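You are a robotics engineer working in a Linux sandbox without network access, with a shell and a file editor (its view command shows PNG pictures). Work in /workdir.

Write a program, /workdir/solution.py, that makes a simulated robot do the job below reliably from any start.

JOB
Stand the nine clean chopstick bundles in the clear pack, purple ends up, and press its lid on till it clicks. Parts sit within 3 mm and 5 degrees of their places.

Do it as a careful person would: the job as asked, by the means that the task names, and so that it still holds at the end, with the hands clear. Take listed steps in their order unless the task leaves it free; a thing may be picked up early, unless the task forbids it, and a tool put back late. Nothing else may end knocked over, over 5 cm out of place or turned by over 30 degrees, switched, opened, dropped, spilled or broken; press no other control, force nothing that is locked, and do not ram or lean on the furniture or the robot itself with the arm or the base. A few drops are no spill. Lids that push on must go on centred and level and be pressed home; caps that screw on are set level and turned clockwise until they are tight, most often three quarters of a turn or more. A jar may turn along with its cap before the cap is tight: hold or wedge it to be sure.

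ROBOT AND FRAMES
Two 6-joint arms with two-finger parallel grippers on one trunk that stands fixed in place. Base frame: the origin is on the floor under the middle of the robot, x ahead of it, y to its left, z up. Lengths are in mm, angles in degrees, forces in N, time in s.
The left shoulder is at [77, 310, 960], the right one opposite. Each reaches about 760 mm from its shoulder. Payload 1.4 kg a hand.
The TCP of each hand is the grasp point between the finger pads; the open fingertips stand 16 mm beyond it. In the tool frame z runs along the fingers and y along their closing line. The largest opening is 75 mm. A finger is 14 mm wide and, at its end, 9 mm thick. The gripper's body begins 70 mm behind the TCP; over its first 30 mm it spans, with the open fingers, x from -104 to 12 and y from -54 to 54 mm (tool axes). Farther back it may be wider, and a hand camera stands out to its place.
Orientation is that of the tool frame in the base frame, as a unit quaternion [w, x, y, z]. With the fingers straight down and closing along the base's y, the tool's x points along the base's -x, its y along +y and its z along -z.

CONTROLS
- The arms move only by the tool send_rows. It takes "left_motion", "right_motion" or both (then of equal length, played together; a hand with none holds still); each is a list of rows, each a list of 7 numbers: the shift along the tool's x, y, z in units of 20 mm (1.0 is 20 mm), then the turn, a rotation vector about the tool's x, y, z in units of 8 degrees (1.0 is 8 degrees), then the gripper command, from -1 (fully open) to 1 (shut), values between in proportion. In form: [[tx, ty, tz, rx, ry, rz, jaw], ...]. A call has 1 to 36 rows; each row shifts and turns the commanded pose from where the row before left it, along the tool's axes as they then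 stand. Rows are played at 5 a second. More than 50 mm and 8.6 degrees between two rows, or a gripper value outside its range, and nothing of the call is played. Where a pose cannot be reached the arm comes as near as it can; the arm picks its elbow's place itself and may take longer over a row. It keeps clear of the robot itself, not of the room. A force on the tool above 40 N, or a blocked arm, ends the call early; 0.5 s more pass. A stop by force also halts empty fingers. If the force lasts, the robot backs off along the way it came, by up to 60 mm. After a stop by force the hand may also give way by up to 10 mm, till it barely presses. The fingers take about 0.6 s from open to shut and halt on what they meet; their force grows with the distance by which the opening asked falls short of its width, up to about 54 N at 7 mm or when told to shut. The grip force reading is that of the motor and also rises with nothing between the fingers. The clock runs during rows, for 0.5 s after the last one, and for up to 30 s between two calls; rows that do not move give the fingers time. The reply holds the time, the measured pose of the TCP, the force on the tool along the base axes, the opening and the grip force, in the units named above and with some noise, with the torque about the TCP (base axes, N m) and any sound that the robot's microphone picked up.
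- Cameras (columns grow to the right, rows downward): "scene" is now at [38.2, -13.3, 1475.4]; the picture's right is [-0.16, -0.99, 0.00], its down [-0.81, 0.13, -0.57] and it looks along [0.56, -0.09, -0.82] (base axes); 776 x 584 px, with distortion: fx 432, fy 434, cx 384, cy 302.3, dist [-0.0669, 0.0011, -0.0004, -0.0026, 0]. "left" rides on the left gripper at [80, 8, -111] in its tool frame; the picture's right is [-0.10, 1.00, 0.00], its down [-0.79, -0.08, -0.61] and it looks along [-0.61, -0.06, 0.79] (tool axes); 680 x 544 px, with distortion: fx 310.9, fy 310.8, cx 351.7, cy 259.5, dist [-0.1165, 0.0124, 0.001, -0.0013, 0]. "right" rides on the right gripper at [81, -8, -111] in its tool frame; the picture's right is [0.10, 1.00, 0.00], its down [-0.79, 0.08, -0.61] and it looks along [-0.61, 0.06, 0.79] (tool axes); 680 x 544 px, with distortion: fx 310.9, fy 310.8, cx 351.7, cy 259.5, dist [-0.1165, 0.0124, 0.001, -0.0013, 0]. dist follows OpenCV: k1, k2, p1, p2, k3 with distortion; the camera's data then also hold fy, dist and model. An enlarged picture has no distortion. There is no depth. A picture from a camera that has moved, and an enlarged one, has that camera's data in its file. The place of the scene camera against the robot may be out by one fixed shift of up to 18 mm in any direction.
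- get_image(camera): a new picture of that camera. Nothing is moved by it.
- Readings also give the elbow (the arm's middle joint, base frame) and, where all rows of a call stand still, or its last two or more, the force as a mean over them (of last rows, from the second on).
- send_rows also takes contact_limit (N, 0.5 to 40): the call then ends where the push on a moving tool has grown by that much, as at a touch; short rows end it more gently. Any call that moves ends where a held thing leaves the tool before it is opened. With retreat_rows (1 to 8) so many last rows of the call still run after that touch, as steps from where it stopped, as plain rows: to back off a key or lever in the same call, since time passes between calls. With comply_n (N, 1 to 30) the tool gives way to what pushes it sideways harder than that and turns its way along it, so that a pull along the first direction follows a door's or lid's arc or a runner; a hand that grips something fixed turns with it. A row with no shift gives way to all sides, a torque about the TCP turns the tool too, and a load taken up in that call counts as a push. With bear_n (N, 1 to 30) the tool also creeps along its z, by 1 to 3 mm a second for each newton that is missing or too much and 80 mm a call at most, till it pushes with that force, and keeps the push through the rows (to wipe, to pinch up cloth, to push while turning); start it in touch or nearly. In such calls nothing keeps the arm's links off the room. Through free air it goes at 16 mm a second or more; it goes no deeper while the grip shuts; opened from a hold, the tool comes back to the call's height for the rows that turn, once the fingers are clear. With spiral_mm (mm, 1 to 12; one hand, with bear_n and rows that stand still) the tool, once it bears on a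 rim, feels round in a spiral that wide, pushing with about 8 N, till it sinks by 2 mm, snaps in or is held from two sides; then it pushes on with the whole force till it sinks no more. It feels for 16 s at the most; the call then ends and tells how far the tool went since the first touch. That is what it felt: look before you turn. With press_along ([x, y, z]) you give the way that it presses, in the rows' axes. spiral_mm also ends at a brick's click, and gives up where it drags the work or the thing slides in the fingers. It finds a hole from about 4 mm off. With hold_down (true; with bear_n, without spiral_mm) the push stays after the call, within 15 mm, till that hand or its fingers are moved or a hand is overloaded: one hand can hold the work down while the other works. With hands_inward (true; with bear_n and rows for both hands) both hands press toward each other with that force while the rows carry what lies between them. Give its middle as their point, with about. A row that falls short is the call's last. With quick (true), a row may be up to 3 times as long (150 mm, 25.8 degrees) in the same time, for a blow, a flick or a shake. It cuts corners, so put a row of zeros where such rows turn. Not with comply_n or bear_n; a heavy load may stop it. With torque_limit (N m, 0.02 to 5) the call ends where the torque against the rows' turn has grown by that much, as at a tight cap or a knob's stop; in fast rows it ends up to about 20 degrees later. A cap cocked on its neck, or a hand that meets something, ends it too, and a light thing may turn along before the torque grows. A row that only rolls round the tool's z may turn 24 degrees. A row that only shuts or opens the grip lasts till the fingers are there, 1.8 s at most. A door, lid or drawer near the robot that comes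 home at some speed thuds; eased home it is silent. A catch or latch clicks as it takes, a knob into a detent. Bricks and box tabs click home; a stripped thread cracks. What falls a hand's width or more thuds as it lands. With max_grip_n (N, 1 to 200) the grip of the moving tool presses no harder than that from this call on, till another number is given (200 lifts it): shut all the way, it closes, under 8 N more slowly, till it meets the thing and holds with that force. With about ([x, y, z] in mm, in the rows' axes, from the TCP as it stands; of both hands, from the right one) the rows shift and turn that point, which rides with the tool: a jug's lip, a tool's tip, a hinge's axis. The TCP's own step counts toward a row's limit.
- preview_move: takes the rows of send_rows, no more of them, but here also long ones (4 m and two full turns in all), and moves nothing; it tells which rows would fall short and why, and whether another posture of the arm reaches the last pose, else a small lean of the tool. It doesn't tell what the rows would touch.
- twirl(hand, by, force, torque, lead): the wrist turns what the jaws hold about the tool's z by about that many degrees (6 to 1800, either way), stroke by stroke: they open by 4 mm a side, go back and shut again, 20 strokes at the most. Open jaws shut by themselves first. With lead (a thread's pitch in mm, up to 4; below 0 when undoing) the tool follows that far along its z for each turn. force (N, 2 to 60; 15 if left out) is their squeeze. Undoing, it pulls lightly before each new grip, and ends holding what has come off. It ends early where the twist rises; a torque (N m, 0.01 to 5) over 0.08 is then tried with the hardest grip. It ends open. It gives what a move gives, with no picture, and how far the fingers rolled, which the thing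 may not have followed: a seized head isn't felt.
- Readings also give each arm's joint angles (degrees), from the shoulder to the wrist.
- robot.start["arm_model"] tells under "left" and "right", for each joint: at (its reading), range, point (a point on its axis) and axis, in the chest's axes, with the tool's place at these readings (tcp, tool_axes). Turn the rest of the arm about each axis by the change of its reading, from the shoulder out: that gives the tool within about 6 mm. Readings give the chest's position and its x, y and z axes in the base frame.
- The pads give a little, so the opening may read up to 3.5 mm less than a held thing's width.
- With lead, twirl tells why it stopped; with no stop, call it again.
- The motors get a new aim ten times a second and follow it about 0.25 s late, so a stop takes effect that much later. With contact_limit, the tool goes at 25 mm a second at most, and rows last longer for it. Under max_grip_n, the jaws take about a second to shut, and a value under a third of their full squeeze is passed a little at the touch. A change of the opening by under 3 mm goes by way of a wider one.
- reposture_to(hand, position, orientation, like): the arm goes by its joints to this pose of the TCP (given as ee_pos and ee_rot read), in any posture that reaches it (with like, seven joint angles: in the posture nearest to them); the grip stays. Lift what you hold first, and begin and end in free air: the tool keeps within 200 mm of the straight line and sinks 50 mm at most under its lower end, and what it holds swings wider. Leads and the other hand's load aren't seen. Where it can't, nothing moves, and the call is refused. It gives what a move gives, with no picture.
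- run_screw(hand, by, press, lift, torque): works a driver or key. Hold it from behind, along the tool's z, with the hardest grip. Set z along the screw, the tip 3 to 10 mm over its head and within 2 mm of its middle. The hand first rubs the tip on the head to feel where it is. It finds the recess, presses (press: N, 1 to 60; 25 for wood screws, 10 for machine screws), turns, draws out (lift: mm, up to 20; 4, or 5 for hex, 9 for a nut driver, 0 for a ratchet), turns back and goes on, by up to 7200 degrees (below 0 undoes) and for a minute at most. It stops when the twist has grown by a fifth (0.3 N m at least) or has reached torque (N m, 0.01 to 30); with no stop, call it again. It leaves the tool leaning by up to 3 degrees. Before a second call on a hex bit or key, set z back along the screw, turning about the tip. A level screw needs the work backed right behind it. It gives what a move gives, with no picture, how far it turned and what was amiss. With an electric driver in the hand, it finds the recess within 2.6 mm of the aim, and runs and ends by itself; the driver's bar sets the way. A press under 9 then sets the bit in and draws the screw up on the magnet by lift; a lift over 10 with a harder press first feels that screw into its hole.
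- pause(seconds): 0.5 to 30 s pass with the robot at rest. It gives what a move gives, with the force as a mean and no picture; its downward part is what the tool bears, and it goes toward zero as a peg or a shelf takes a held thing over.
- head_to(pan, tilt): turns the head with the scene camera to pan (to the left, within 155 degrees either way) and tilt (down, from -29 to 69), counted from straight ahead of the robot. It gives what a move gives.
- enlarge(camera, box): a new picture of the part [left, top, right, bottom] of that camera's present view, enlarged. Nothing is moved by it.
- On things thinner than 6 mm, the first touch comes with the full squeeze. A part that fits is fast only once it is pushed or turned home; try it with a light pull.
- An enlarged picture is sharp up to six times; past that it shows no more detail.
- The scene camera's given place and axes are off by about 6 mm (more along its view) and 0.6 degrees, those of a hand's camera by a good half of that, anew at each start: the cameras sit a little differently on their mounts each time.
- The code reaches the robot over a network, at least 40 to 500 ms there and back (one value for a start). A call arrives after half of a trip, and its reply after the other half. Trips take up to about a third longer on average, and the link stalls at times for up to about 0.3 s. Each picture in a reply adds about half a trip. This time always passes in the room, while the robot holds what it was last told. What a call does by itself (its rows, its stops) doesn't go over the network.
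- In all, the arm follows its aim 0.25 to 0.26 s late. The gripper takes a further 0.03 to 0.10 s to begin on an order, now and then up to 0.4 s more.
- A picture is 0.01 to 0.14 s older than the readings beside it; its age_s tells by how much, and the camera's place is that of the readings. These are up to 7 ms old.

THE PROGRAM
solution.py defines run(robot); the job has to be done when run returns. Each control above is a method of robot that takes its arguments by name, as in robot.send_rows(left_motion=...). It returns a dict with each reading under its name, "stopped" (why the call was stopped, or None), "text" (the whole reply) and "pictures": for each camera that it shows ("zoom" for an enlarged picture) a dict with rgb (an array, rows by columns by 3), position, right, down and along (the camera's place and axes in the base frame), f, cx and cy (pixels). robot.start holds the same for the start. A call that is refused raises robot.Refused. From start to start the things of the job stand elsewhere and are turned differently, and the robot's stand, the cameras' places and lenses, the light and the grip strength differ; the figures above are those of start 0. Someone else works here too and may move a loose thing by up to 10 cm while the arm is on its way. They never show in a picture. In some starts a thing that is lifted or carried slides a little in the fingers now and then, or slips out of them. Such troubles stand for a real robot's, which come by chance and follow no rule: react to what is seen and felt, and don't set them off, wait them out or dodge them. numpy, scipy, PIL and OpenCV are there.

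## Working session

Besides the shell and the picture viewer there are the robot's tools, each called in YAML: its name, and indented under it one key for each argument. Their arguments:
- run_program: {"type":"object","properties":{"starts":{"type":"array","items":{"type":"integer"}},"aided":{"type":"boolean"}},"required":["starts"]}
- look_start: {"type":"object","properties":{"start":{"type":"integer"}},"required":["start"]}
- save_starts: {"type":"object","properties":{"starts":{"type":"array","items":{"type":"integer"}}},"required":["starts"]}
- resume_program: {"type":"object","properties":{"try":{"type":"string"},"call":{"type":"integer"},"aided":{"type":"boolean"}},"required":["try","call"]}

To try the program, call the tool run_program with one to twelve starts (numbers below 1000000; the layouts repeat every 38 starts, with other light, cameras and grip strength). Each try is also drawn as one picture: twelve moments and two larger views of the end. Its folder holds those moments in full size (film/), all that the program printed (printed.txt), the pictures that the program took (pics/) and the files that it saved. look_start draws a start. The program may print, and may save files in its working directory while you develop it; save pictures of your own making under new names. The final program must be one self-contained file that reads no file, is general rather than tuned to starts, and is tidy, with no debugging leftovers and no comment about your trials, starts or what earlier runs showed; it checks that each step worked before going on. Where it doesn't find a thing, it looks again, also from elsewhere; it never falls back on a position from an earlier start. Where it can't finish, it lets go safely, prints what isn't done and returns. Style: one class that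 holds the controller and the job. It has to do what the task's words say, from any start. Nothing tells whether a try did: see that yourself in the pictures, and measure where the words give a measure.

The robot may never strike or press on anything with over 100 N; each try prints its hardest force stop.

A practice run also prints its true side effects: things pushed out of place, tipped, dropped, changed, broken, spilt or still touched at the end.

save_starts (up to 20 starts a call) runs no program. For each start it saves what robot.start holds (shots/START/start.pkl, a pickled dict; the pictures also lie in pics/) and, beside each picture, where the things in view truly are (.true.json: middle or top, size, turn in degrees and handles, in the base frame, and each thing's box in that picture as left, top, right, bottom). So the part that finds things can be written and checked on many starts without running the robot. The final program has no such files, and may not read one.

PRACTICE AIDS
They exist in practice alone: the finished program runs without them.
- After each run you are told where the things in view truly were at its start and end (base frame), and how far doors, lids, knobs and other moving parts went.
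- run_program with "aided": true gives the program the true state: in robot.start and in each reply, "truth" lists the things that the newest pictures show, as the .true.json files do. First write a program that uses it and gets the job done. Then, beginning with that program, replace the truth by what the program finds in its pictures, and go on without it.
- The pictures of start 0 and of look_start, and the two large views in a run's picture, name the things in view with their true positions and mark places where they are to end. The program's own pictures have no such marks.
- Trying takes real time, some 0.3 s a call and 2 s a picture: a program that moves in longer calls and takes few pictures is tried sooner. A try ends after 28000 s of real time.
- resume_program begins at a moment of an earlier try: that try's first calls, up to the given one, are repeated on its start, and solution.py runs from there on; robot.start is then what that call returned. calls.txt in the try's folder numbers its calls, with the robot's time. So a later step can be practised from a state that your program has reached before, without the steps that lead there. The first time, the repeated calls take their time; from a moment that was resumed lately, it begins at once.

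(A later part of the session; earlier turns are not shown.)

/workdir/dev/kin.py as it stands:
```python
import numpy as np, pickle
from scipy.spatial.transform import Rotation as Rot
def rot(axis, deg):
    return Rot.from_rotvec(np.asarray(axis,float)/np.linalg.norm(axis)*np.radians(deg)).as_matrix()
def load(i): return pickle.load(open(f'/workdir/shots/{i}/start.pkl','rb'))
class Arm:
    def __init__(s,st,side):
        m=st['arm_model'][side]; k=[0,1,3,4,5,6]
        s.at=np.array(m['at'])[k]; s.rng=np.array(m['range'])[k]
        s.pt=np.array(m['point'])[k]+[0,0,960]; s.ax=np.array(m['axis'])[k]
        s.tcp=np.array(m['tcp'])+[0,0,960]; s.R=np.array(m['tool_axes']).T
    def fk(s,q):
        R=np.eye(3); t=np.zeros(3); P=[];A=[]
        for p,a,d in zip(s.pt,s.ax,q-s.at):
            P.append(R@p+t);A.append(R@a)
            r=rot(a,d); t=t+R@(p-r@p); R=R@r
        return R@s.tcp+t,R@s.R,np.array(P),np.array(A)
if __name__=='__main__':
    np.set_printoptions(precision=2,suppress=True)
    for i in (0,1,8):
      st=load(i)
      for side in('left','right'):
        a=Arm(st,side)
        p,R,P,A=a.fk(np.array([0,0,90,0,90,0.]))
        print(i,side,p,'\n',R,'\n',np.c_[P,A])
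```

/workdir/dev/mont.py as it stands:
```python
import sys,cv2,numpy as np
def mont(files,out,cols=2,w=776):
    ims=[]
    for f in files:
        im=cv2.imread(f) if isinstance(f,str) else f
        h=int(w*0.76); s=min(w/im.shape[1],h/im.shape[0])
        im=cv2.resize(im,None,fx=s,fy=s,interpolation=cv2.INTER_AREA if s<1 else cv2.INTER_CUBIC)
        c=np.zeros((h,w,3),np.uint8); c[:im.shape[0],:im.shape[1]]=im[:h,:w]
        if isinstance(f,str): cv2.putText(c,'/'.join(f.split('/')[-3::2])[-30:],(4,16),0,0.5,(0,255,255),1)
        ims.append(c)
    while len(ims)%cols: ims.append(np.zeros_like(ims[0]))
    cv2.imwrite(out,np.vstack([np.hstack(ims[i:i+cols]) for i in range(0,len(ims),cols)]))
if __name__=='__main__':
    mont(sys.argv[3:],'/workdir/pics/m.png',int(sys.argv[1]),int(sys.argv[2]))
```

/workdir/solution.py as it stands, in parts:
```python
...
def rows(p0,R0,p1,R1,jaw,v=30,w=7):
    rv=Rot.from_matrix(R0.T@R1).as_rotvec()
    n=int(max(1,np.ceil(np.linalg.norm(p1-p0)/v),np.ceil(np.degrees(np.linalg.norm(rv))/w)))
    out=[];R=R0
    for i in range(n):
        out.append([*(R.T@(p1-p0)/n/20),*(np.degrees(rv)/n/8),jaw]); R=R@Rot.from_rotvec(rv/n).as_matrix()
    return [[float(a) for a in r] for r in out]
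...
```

View /workdir/pics/m.png

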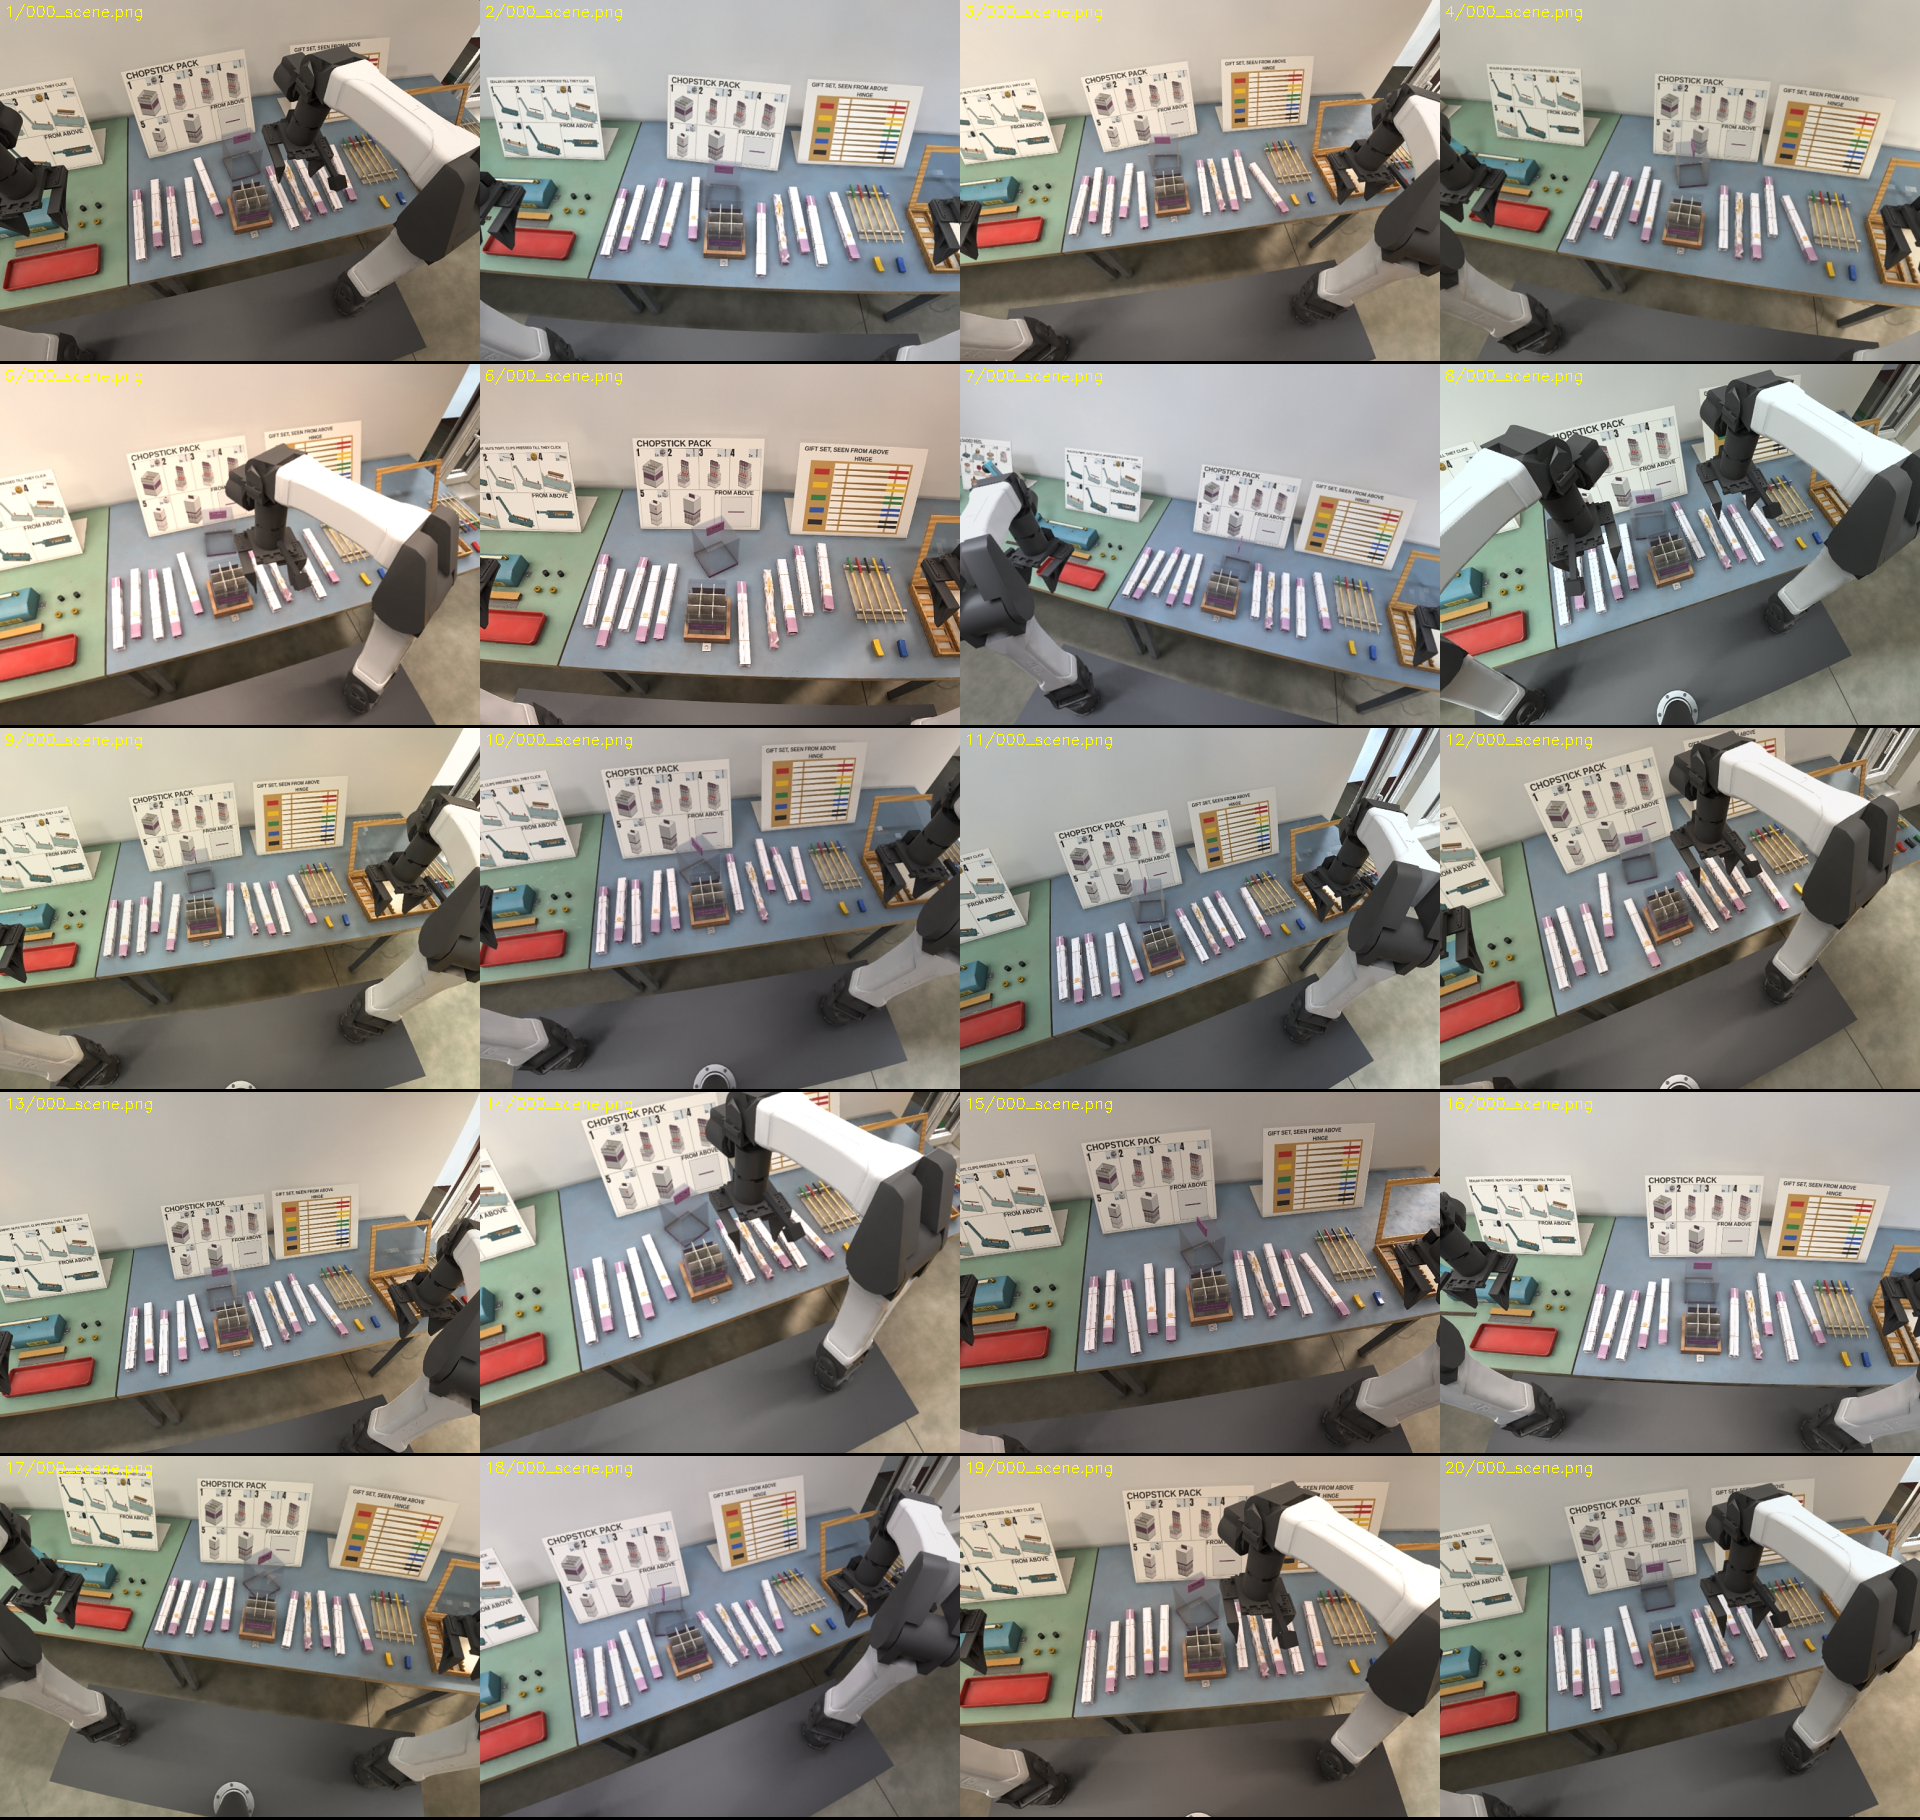

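View /workdir/pics/m2.png

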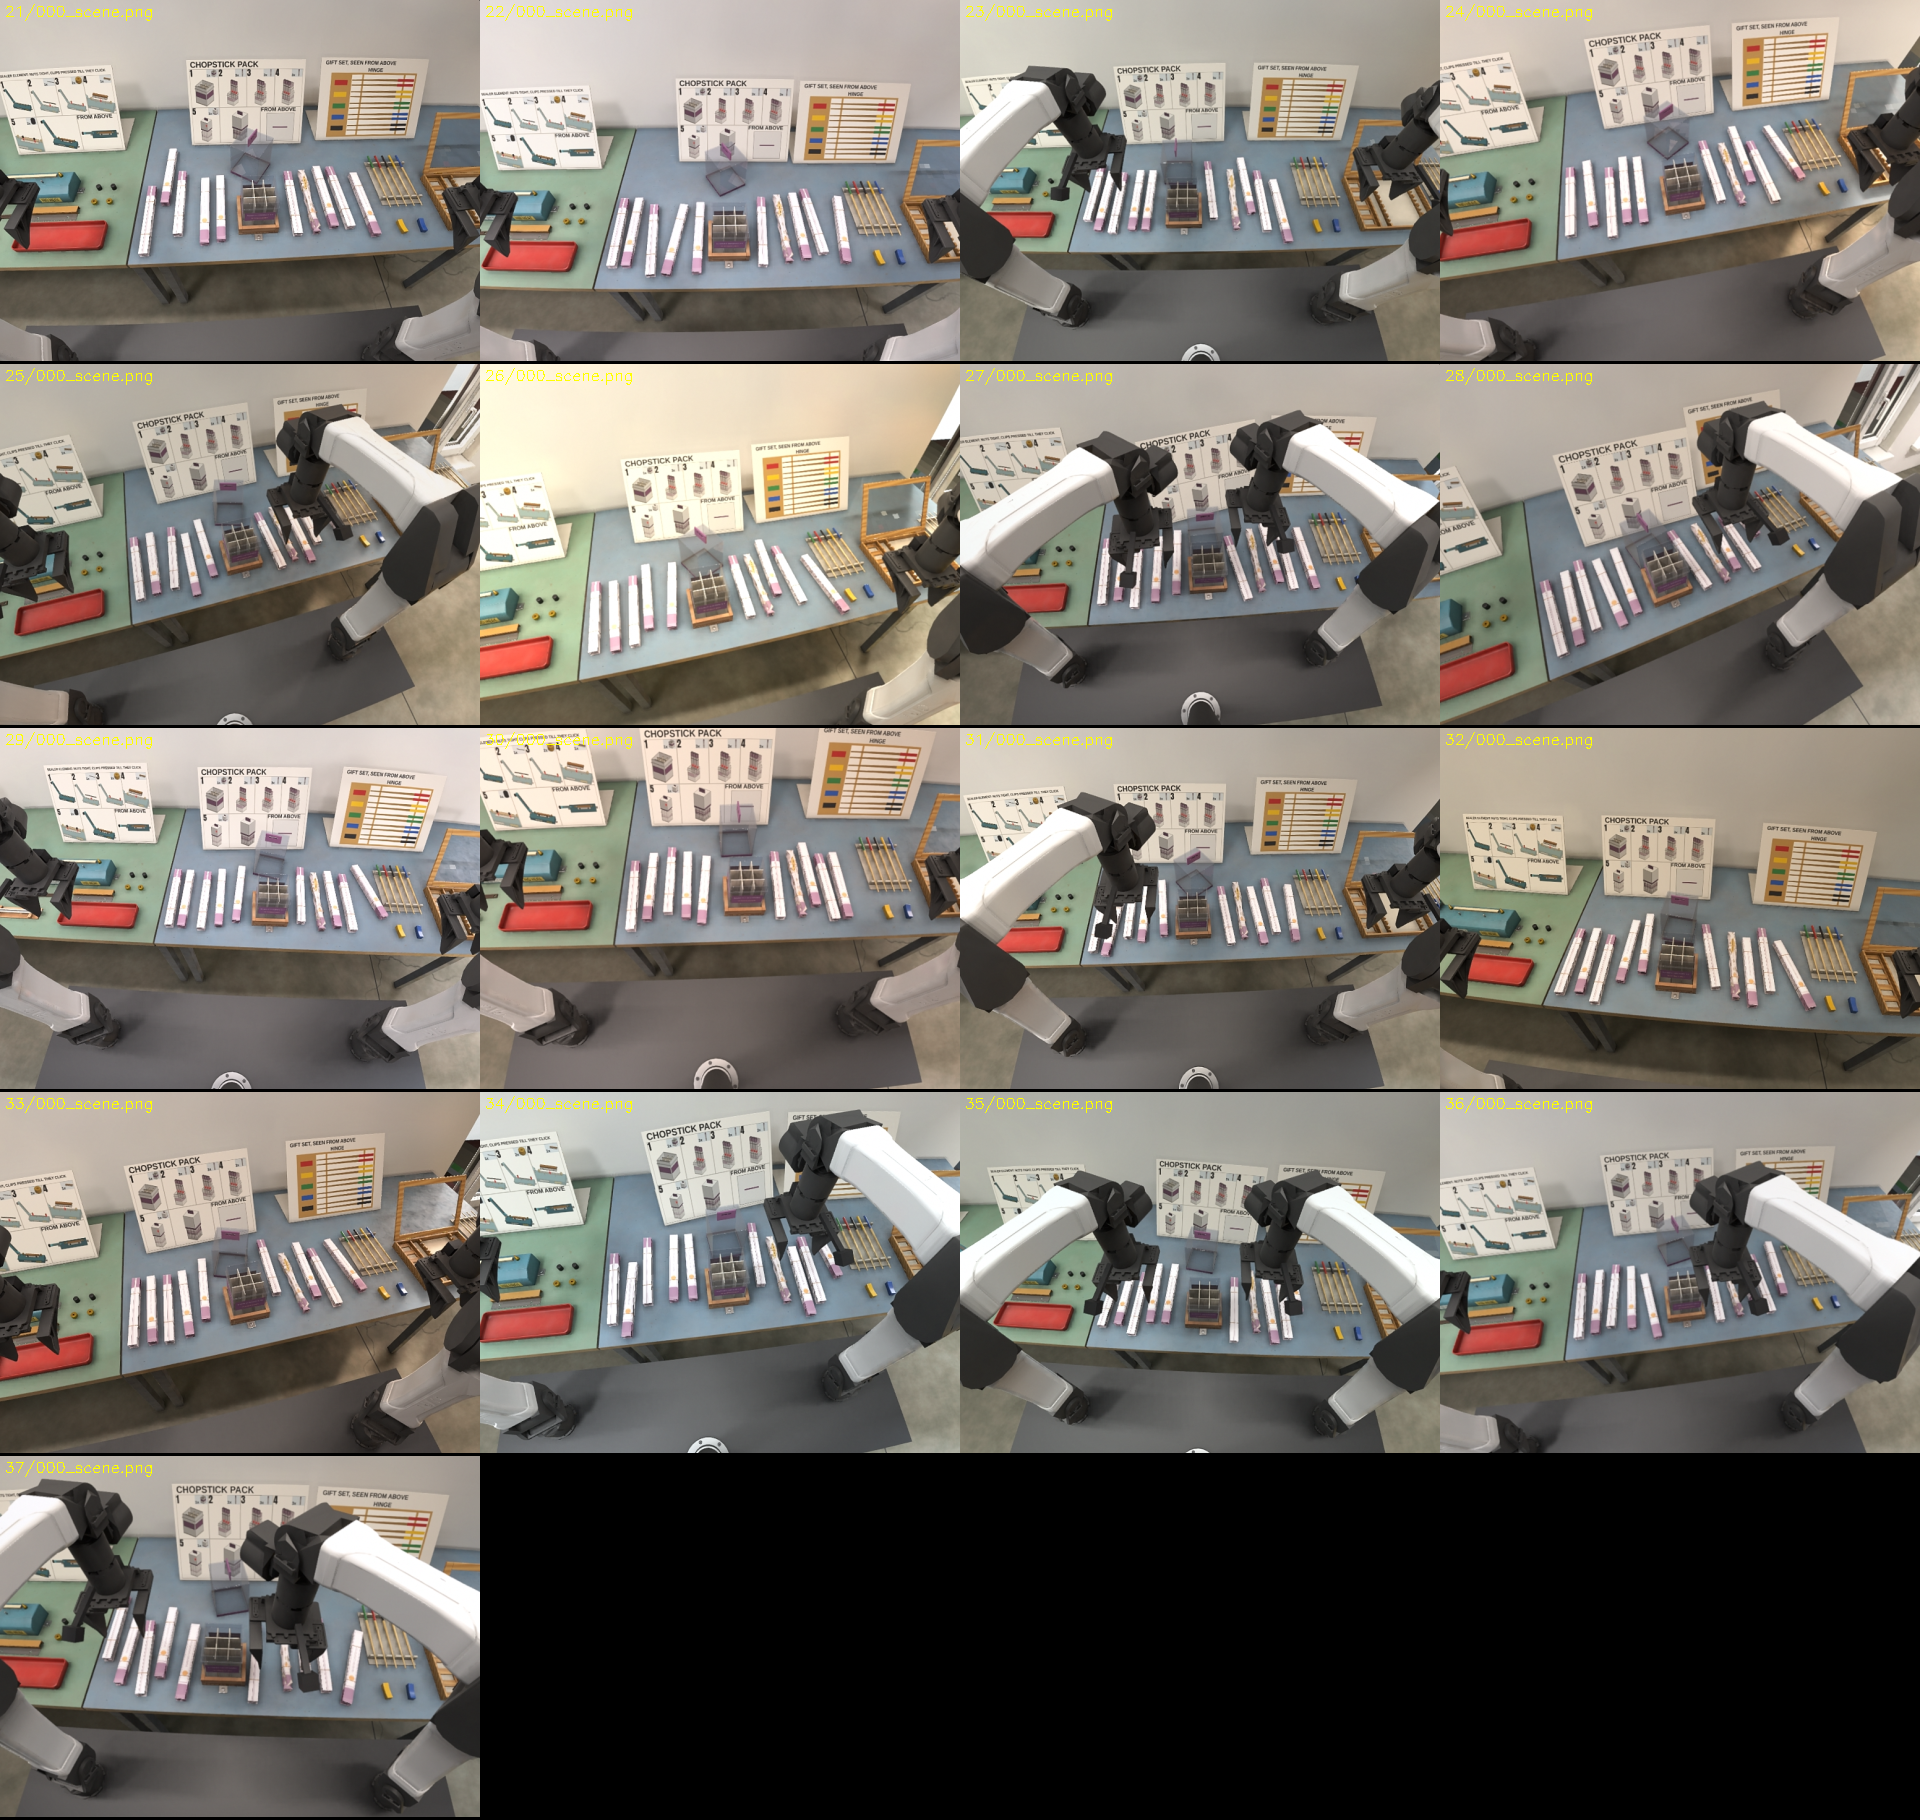

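```bash
cd /workdir/dev; cat > base.py <<'E'
import numpy as np, cv2, pickle, time
from scipy.spatial.transform import Rotation as Rot
from scipy.optimize import least_squares
np.set_printoptions(precision=1,suppress=True,linewidth=200)
SIGN={'left':1.,'right':-1.}
FORE=np.hypot(245,60); FA=np.degrees(np.arctan2(60,245))
def turn(v): return Rot.from_rotvec(np.radians(v)).as_matrix()
def rotvec(R): return np.degrees(Rot.from_matrix(R).as_rotvec())
def unit(v): return np.asarray(v,float)/np.linalg.norm(v)
def frame(z,x):
    z=unit(z);x=unit(x-z*np.dot(x,z)); return np.c_[x,np.cross(z,x),z]
def tool(az,dn,roll=0):
    return turn([0,0,az])@turn([0,90+dn,0])@turn([0,0,roll])
def ik(side,p,R):
    W=np.asarray(p,float)-44*R[:,0]-166.3*R[:,2]
    d=W-[60,300*SIGN[side],960]
    az=np.arctan2(d[1],d[0]); e=np.array([np.cos(az),np.sin(az),0]); n=np.array([-e[1],e[0],0])
    z=R[:,2]; yaw=np.degrees(np.arcsin(np.clip(z@n,-1,1)))
    down=np.arctan2(-z[2],z@e)
    r=np.hypot(d[0],d[1])-20-74*np.cos(down); h=d[2]+74*np.sin(down)
    D=np.hypot(r,h); c=(D*D-264**2-FORE**2)/(2*264*FORE)
    bend=np.arccos(np.clip(c,-1,1))
    sh=np.degrees(np.arctan2(r,h)-np.arctan2(FORE*np.sin(bend),264+FORE*np.cos(bend)))
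    el=np.degrees(bend)+FA
    pitch=np.degrees(down)-(sh+el-90)
    x0=-(np.sin(down)*e+np.array([0,0,np.cos(down)])); y0=np.cross(z,x0)
    roll=np.degrees(np.arctan2(R[:,0]@y0,R[:,0]@x0))
    q=np.array([np.degrees(az),sh,el,pitch,yaw,roll])
    m=min(118-sh,sh+88,175-el,(264+FORE-D-4),88-abs(pitch),88-abs(yaw),118-abs(roll))
    return q,m
def chain(side,q):
    R=turn([0,0,q[0]]); p=np.array([60,300*SIGN[side],960.])+R@[20,0,0]; P=[p]
    R=R@turn([0,q[1],0]); p=p+R@[0,0,264]; P.append(p)
    R=R@turn([0,q[2]-90,0]); p=p+R@[245,0,60]; P.append(p)
    R=R@turn([0,q[3],0]); p=p+R@[74,0,0]; P.append(p)
    R=R@turn([0,0,q[4]])@turn([0,90,0])@turn([0,0,q[5]])
    return p+R@[44,0,166.3],R,np.array(P)
def fk(side,q): return chain(side,q)[:2]
def Rq(q): return Rot.from_quat(q,scalar_first=True).as_matrix()
class Bot:
    def __init__(s,robot):
        s.robot=robot; s.r=robot.start
        s.cmd={k:(np.array(s.r[k+'_ee_pos']),Rq(s.r[k+'_ee_rot'])) for k in SIGN}
        s.jaw={k:-1. for k in SIGN}
    def pose(s,k): return np.array(s.r[k+'_ee_pos']),Rq(s.r[k+'_ee_rot'])
    def path(s,k,p,R,joint=True,v=45,w=8):
        p0,R0=s.cmd[k]; p=np.array(p,float)
        t=np.linspace(0,1,41)
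        if joint:
            q0=ik(k,p0,R0)[0]; q1=ik(k,p,R)[0]; at=lambda u: fk(k,q0+(q1-q0)*u)
        else:
            rv=rotvec(R0.T@R); at=lambda u:(p0+(p-p0)*u,R0@turn(rv*u))
        P=[at(u) for u in t]
        c=np.r_[0,np.cumsum([max(np.linalg.norm(a[0]-b[0])/v,np.linalg.norm(rotvec(a[1].T@b[1]))/w)+1e-9 for a,b in zip(P,P[1:])])]
        n=int(np.ceil(c[-1]))
        return [at(u) for u in np.interp(np.arange(1,n+1)/n*c[-1],c,t)]
    def play(s,paths,**kw):
        n=max(map(len,paths.values()))
        for i in range(0,n,36):
            a={}
            for k,P in paths.items():
                P=(P+P[-1:]*n)[:n][i:i+36]; rows=[]
                for p,R in P:
                    p0,R0=s.cmd[k]; rows.append([*map(float,R0.T@(p-p0)/20),*map(float,rotvec(R0.T@R)/8),float(s.jaw[k])]); s.cmd[k]=(p,R)
                a[k+'_motion']=rows
            s.r=s.robot.send_rows(**a,**kw)
            if s.r['stopped']: print('STOP',s.r['stopped']); break
        return s.r
    def go(s,joint=True,v=45,w=8,kw={},**goal):
        return s.play({k:s.path(k,*g,joint=joint,v=v,w=w) for k,g in goal.items()},**kw)
    def park(s,*sides):
        s.go(**{k:([250,480*SIGN[k],1030],tool(35*SIGN[k],70)) for k in sides})
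E
cat > exp_cal.py <<'E'
def run(robot):
    b=Bot(robot); log=[]
    b.park('left','right')
    r=robot.head_to(pan=-5,tilt=58)
    def shot(cam,box=None,tag=''):
        r=robot.enlarge(camera=cam,box=box) if box else robot.get_image(camera=cam)
        log.append(dict(cam=cam,tag=tag,pic=list(r['pictures'].values())[0],read={k:v for k,v in b.r.items() if k!='pictures'},truth=r.get('truth')))
    shot('scene')
    for x in (130,300,470): shot('scene',[x,190,x+230,420])
    rng=np.random.default_rng(1)
    for k in SIGN:
        n=0
        while n<22:
            R=tool(rng.uniform(-100,40)*SIGN[k],rng.uniform(35,100),rng.uniform(-100,100)); p=np.array([rng.uniform(250,520),rng.uniform(-120,320)*SIGN[k],rng.uniform(960,1120)])
            if ik(k,p,R)[1]<5: continue
            C=p+R@[80,0,-111]; d=R@[-0.35,0,0.94]
            if d[2]>-0.6 or C[2]<990: continue
            h=C+d*(765-C[2])/d[2]
            if not(400<h[0]<540 and -280<h[1]<180): continue
            P=b.path(k,p,R)
            if min(min(a[2],(a+A@[80,0,-111])[2]-20) for a,A in P)<950 or max(a[0] for a,A in P)>560: continue
            b.play({k:P+P[-1:]*2}); shot(k); n+=1
        b.park(k)
    pickle.dump(log,open('log.pkl','wb'))
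E
cat base.py exp_cal.py > ../solution.py
python3 -c "
from base import *
from kin import load
st=load(0)
for k in SIGN:
    q,m=ik(k,st[k+'_ee_pos'],Rq(st[k+'_ee_rot'])); print(q,m,fk(k,q),st[k+'_ee_pos'],Rq(st[k+'_ee_rot']))
    print(ik(k,[250,480*SIGN[k],1030],tool(35*SIGN[k],70)))
R=tool(-70,20,40);q,m=ik('left',[400,0,1100],R);print(q,m,fk('left',q)[0],rotvec(R.T@fk('left',q)[1]))
"
```

```text
[29.5  5.6 90.3 83.9  0.6 29.3] 4.113777206839799 (array([ 273.1,  447.2, 1016.9]), array([[-1., -0., -0.],
       [-0.,  1.,  0.],
       [ 0.,  0., -1.]])) [273.1, 447.2, 1016.9] [[-1. -0. -0.]
 [-0.  1.  0.]
 [ 0.  0. -1.]]
(array([ 44. , -10. , 102.1,  68.1,  -3.1,   8.4]), np.float64(19.882949789790516))
[-36.9   5.1  90.7  84.   -0.8 -36.4] 4.0456295100573385 (array([ 250.2, -478.1, 1018. ]), array([[-1.,  0., -0.],
       [ 0.,  1., -0.],
       [ 0., -0., -1.]])) [250.2, -478.1, 1018.0] [[-1.  0. -0.]
 [ 0.  1. -0.]
 [ 0. -0. -1.]]
(array([-44. , -10. , 102.1,  68.1,   3.1,  -8.4]), np.float64(19.882949789790516))
[-33.3  -5.1 109.8   9.8 -34.1  54.3] 53.875692387696695 [ 400.   -0. 1100.] [-0. -0.  0.]
```

run_program:
  starts: [0,2,10,14]
  aided: true

```text
start 0: the program ran to its end; ended at 147 s after 96 calls; force stops 0; side effects: none; picture: runs/005_start0/film.png
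truly, at the start (base frame, mm): chopstick bundle middle [479.0, 67.0, 752.0], turned -88.0 degrees; chopstick bundle middle [498.0, 123.0, 752.0], turned -91.0 degrees; chopstick bundle middle [476.0, 175.0, 752.0], turned -93.0 degrees; chopstick bundle middle [483.0, 236.0, 752.0], turned -91.0 degrees; chopstick bundle middle [465.0, 284.0, 752.0], turned -91.0 degrees; chopstick bundle middle [514.0, -170.0, 752.0], turned -86.0 degrees; chopstick bundle middle [497.0, -280.0, 752.0], turned -89.0 degrees; chopstick bundle middle [460.0, -338.0, 752.0], turned -91.0 degrees; chopstick bundle middle [549.0, -400.0, 752.0], turned -94.0 degrees; clear lid middle [590.0, -42.0, 822.0], turned -27.0 degrees; yellow chopstick rest middle [370.0, -505.0, 748.0], turned 5.0 degrees; scrap tray middle [385.0, 545.0, 752.0], turned -90.0 degrees; blue chopstick rest middle [370.0, -575.0, 748.0], turned -6.0 degrees; thumb nut middle [510.0, 425.0, 747.0], turned -90.0 degrees; thumb nut middle [510.0, 475.0, 747.0], turned -90.0 degrees; element cover middle [470.0, 600.0, 747.0], turned -90.0 degrees
truly, at the end (base frame, mm): chopstick bundle middle [479.0, 67.0, 752.0], turned -88.0 degrees; chopstick bundle middle [498.0, 123.0, 752.0], turned -91.0 degrees; chopstick bundle middle [476.0, 175.0, 752.0], turned -93.0 degrees; chopstick bundle middle [483.0, 236.0, 752.0], turned -91.0 degrees; chopstick bundle middle [465.0, 284.0, 752.0], turned -91.0 degrees; chopstick bundle middle [514.0, -170.0, 752.0], turned -86.0 degrees; chopstick bundle middle [497.0, -280.0, 752.0], turned -89.0 degrees; chopstick bundle middle [460.0, -338.0, 752.0], turned -91.0 degrees; chopstick bundle middle [549.0, -400.0, 752.0], turned -94.0 degrees; clear lid middle [590.0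, -42.0, 822.0], turned -27.0 degrees; yellow chopstick rest middle [370.0, -505.0, 748.0], turned 5.0 degrees; scrap tray middle [385.0, 545.0, 752.0], turned -90.0 degrees; blue chopstick rest middle [370.0, -575.0, 748.0], turned -6.0 degrees; element cover middle [470.0, 600.0, 747.0], turned -90.0 degrees; thumb nut middle [510.0, 475.0, 747.0], turned -90.0 degrees; thumb nut middle [510.0, 425.0, 747.0], turned -90.0 degrees

start 2: the program ran to its end; ended at 145 s after 96 calls; force stops 0; side effects: none; picture: runs/005_start2/film.png
truly, at the start (base frame, mm): chopstick bundle middle [546.0, 103.0, 752.0], turned -87.0 degrees; chopstick bundle middle [518.0, 173.0, 752.0], turned -94.0 degrees; chopstick bundle middle [533.0, 232.0, 752.0], turned -92.0 degrees; chopstick bundle middle [500.0, 297.0, 752.0], turned -91.0 degrees; chopstick bundle middle [480.0, 348.0, 752.0], turned -89.0 degrees; chopstick bundle middle [446.0, -110.0, 752.0], turned -93.0 degrees; chopstick bundle middle [518.0, -234.0, 752.0], turned -88.0 degrees; chopstick bundle middle [482.0, -283.0, 752.0], turned -90.0 degrees; chopstick bundle middle [503.0, -376.0, 752.0], turned -86.0 degrees; clear lid middle [593.0, 11.0, 822.0], turned 86.0 degrees; yellow chopstick rest middle [370.0, -455.0, 748.0], turned 5.0 degrees; blue chopstick rest middle [370.0, -525.0, 748.0], turned -6.0 degrees; scrap tray middle [385.0, 595.0, 752.0], turned -90.0 degrees; thumb nut middle [510.0, 475.0, 747.0], turned -90.0 degrees; thumb nut middle [510.0, 525.0, 747.0], turned -90.0 degrees; element cover middle [470.0, 650.0, 747.0], turned -90.0 degrees
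truly, at the end (base frame, mm): chopstick bundle middle [546.0, 103.0, 752.0], turned -87.0 degrees; chopstick bundle middle [518.0, 173.0, 752.0], turned -94.0 degrees; chopstick bundle middle [533.0, 232.0, 752.0], turned -92.0 degrees; chopstick bundle middle [500.0, 297.0, 752.0], turned -91.0 degrees; chopstick bundle middle [480.0, 348.0, 752.0], turned -89.0 degrees; chopstick bundle middle [446.0, -110.0, 752.0], turned -93.0 degrees; chopstick bundle middle [518.0, -234.0, 752.0], turned -88.0 degrees; chopstick bundle middle [482.0, -283.0, 752.0], turned -90.0 degrees; chopstick bundle middle [503.0, -376.0, 752.0], turned -86.0 degrees; clear lid middle [593.0, 11.0, 822.0], turned 86.0 degrees; yellow chopstick rest middle [370.0, -455.0, 748.0], turned 5.0 degrees; blue chopstick rest middle [370.0, -525.0, 748.0], turned -6.0 degrees; scrap tray middle [385.0, 595.0, 752.0], turned -90.0 degrees; thumb nut middle [510.0, 475.0, 747.0], turned -90.0 degrees; thumb nut middle [510.0, 525.0, 747.0], turned -90.0 degrees; element cover middle [470.0, 650.0, 747.0], turned -90.0 degrees

start 10: the program ran to its end; ended at 165 s after 96 calls; force stops 0; side effects: none; picture: runs/005_start10/film.png
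truly, at the start (base frame, mm): chopstick bundle middle [497.0, 61.0, 752.0], turned -90.0 degrees; chopstick bundle middle [496.0, 116.0, 752.0], turned -94.0 degrees; chopstick bundle middle [467.0, 184.0, 752.0], turned -89.0 degrees; chopstick bundle middle [483.0, 236.0, 752.0], turned -91.0 degrees; chopstick bundle middle [455.0, 294.0, 752.0], turned -89.0 degrees; chopstick bundle middle [532.0, -156.0, 752.0], turned -92.0 degrees; chopstick bundle middle [592.0, -283.0, 752.0], turned -93.0 degrees; chopstick bundle middle [541.0, -336.0, 752.0], turned -89.0 degrees; chopstick bundle middle [534.0, -399.0, 752.0], turned -98.0 degrees; clear lid middle [585.0, -40.0, 822.0], turned 26.0 degrees; yellow chopstick rest middle [370.0, -505.0, 748.0], turned 5.0 degrees; scrap tray middle [385.0, 545.0, 752.0], turned -90.0 degrees; blue chopstick rest middle [370.0, -575.0, 748.0], turned -6.0 degrees; thumb nut middle [510.0, 425.0, 747.0], turned -90.0 degrees; thumb nut middle [510.0, 475.0, 747.0], turned -90.0 degrees; element cover middle [470.0, 600.0, 747.0], turned -90.0 degrees
truly, at the end (base frame, mm): chopstick bundle middle [497.0, 61.0, 752.0], turned -90.0 degrees; chopstick bundle middle [496.0, 116.0, 752.0], turned -94.0 degrees; chopstick bundle middle [467.0, 184.0, 752.0], turned -89.0 degrees; chopstick bundle middle [483.0, 236.0, 752.0], turned -91.0 degrees; chopstick bundle middle [455.0, 294.0, 752.0], turned -89.0 degrees; chopstick bundle middle [532.0, -156.0, 752.0], turned -92.0 degrees; chopstick bundle middle [592.0, -283.0, 752.0], turned -93.0 degrees; chopstick bundle middle [541.0, -336.0, 752.0], turned -89.0 degrees; chopstick bundle middle [534.0, -399.0, 752.0], turned -98.0 degrees; clear lid middle [585.0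, -40.0, 822.0], turned 26.0 degrees; yellow chopstick rest middle [370.0, -505.0, 748.0], turned 5.0 degrees; scrap tray middle [385.0, 545.0, 752.0], turned -90.0 degrees; blue chopstick rest middle [370.0, -575.0, 748.0], turned -6.0 degrees; element cover middle [470.0, 600.0, 747.0], turned -90.0 degrees; thumb nut middle [510.0, 475.0, 747.0], turned -90.0 degrees; thumb nut middle [510.0, 425.0, 747.0], turned -90.0 degrees

start 14: the program ran to its end; ended at 186 s after 96 calls; force stops 0; side effects: none; picture: runs/005_start14/film.png
truly, at the start (base frame, mm): chopstick bundle middle [519.0, -33.0, 752.0], turned -86.0 degrees; chopstick bundle middle [487.0, 30.0, 752.0], turned -90.0 degrees; chopstick bundle middle [450.0, 77.0, 752.0], turned -91.0 degrees; chopstick bundle middle [489.0, 138.0, 752.0], turned -92.0 degrees; chopstick bundle middle [474.0, 192.0, 752.0], turned -89.0 degrees; chopstick bundle middle [496.0, -267.0, 752.0], turned -89.0 degrees; chopstick bundle middle [497.0, -380.0, 752.0], turned -85.0 degrees; chopstick bundle middle [482.0, -433.0, 752.0], turned -90.0 degrees; chopstick bundle middle [481.0, -512.0, 752.0], turned -81.0 degrees; clear lid middle [631.0, -156.0, 822.0], turned -66.0 degrees; clear pack middle [435.0, -150.0, 818.0], turned -90.0 degrees; scrap tray middle [385.0, 445.0, 752.0], turned -90.0 degrees; spoilt bundle middle [483.0, -324.0, 752.0], turned -89.0 degrees; element cover middle [470.0, 500.0, 747.0], turned -90.0 degrees; thumb nut middle [510.0, 375.0, 747.0], turned -90.0 degrees; thumb nut middle [510.0, 325.0, 747.0], turned -90.0 degrees
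truly, at the end (base frame, mm): chopstick bundle middle [519.0, -33.0, 752.0], turned -86.0 degrees; chopstick bundle middle [487.0, 30.0, 752.0], turned -90.0 degrees; chopstick bundle middle [450.0, 77.0, 752.0], turned -91.0 degrees; chopstick bundle middle [489.0, 138.0, 752.0], turned -92.0 degrees; chopstick bundle middle [474.0, 192.0, 752.0], turned -89.0 degrees; chopstick bundle middle [496.0, -267.0, 752.0], turned -89.0 degrees; chopstick bundle middle [497.0, -380.0, 752.0], turned -85.0 degrees; chopstick bundle middle [482.0, -433.0, 752.0], turned -90.0 degrees; chopstick bundle middle [481.0, -512.0, 752.0], turned -81.0 degrees; clear lid middle [631.0, -156.0, 822.0], turned -66.0 degrees; scrap tray middle [385.0, 445.0, 752.0], turned -90.0 degrees; yellow chopstick rest middle [370.0, -605.0, 748.0], turned 5.0 degrees; element cover middle [470.0, 500.0, 747.0], turned -90.0 degrees; blue chopstick rest middle [370.0, -675.0, 748.0], turned -6.0 degrees; spoilt bundle middle [483.0, -324.0, 752.0], turned -89.0 degrees; thumb nut middle [510.0, 375.0, 747.0], turned -90.0 degrees
```

```bash
cd /workdir; ls runs runs/00[5-9]*/ | head -60; cat runs/00[5-9]*/printed.txt; df -h /workdir
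```

```text
runs:
003_start0
004_start0
005_start0
005_start10
005_start14
005_start2

runs/005_start0/:
calls.txt
film
film.png
log.pkl
pics
printed.txt
solution.py

runs/005_start10/:
calls.txt
film
film.png
log.pkl
pics
printed.txt
solution.py

runs/005_start14/:
calls.txt
film
film.png
log.pkl
pics
printed.txt
solution.py

runs/005_start2/:
calls.txt
film
film.png
log.pkl
pics
printed.txt
solution.py
Filesystem      Size  Used Avail Use% Mounted on
/dev/vda        252G  1.9G   80G   3% /
```

```bash
cd /workdir; python3 - <<'E'
import sys,glob; sys.path.insert(0,'dev')
from mont import mont
f=sorted(glob.glob('runs/005_start0/pics/*.png'))
mont(f[4:7]+f[7:51:5],'pics/m.png',3,640)
E
```

```text
(no output)
```

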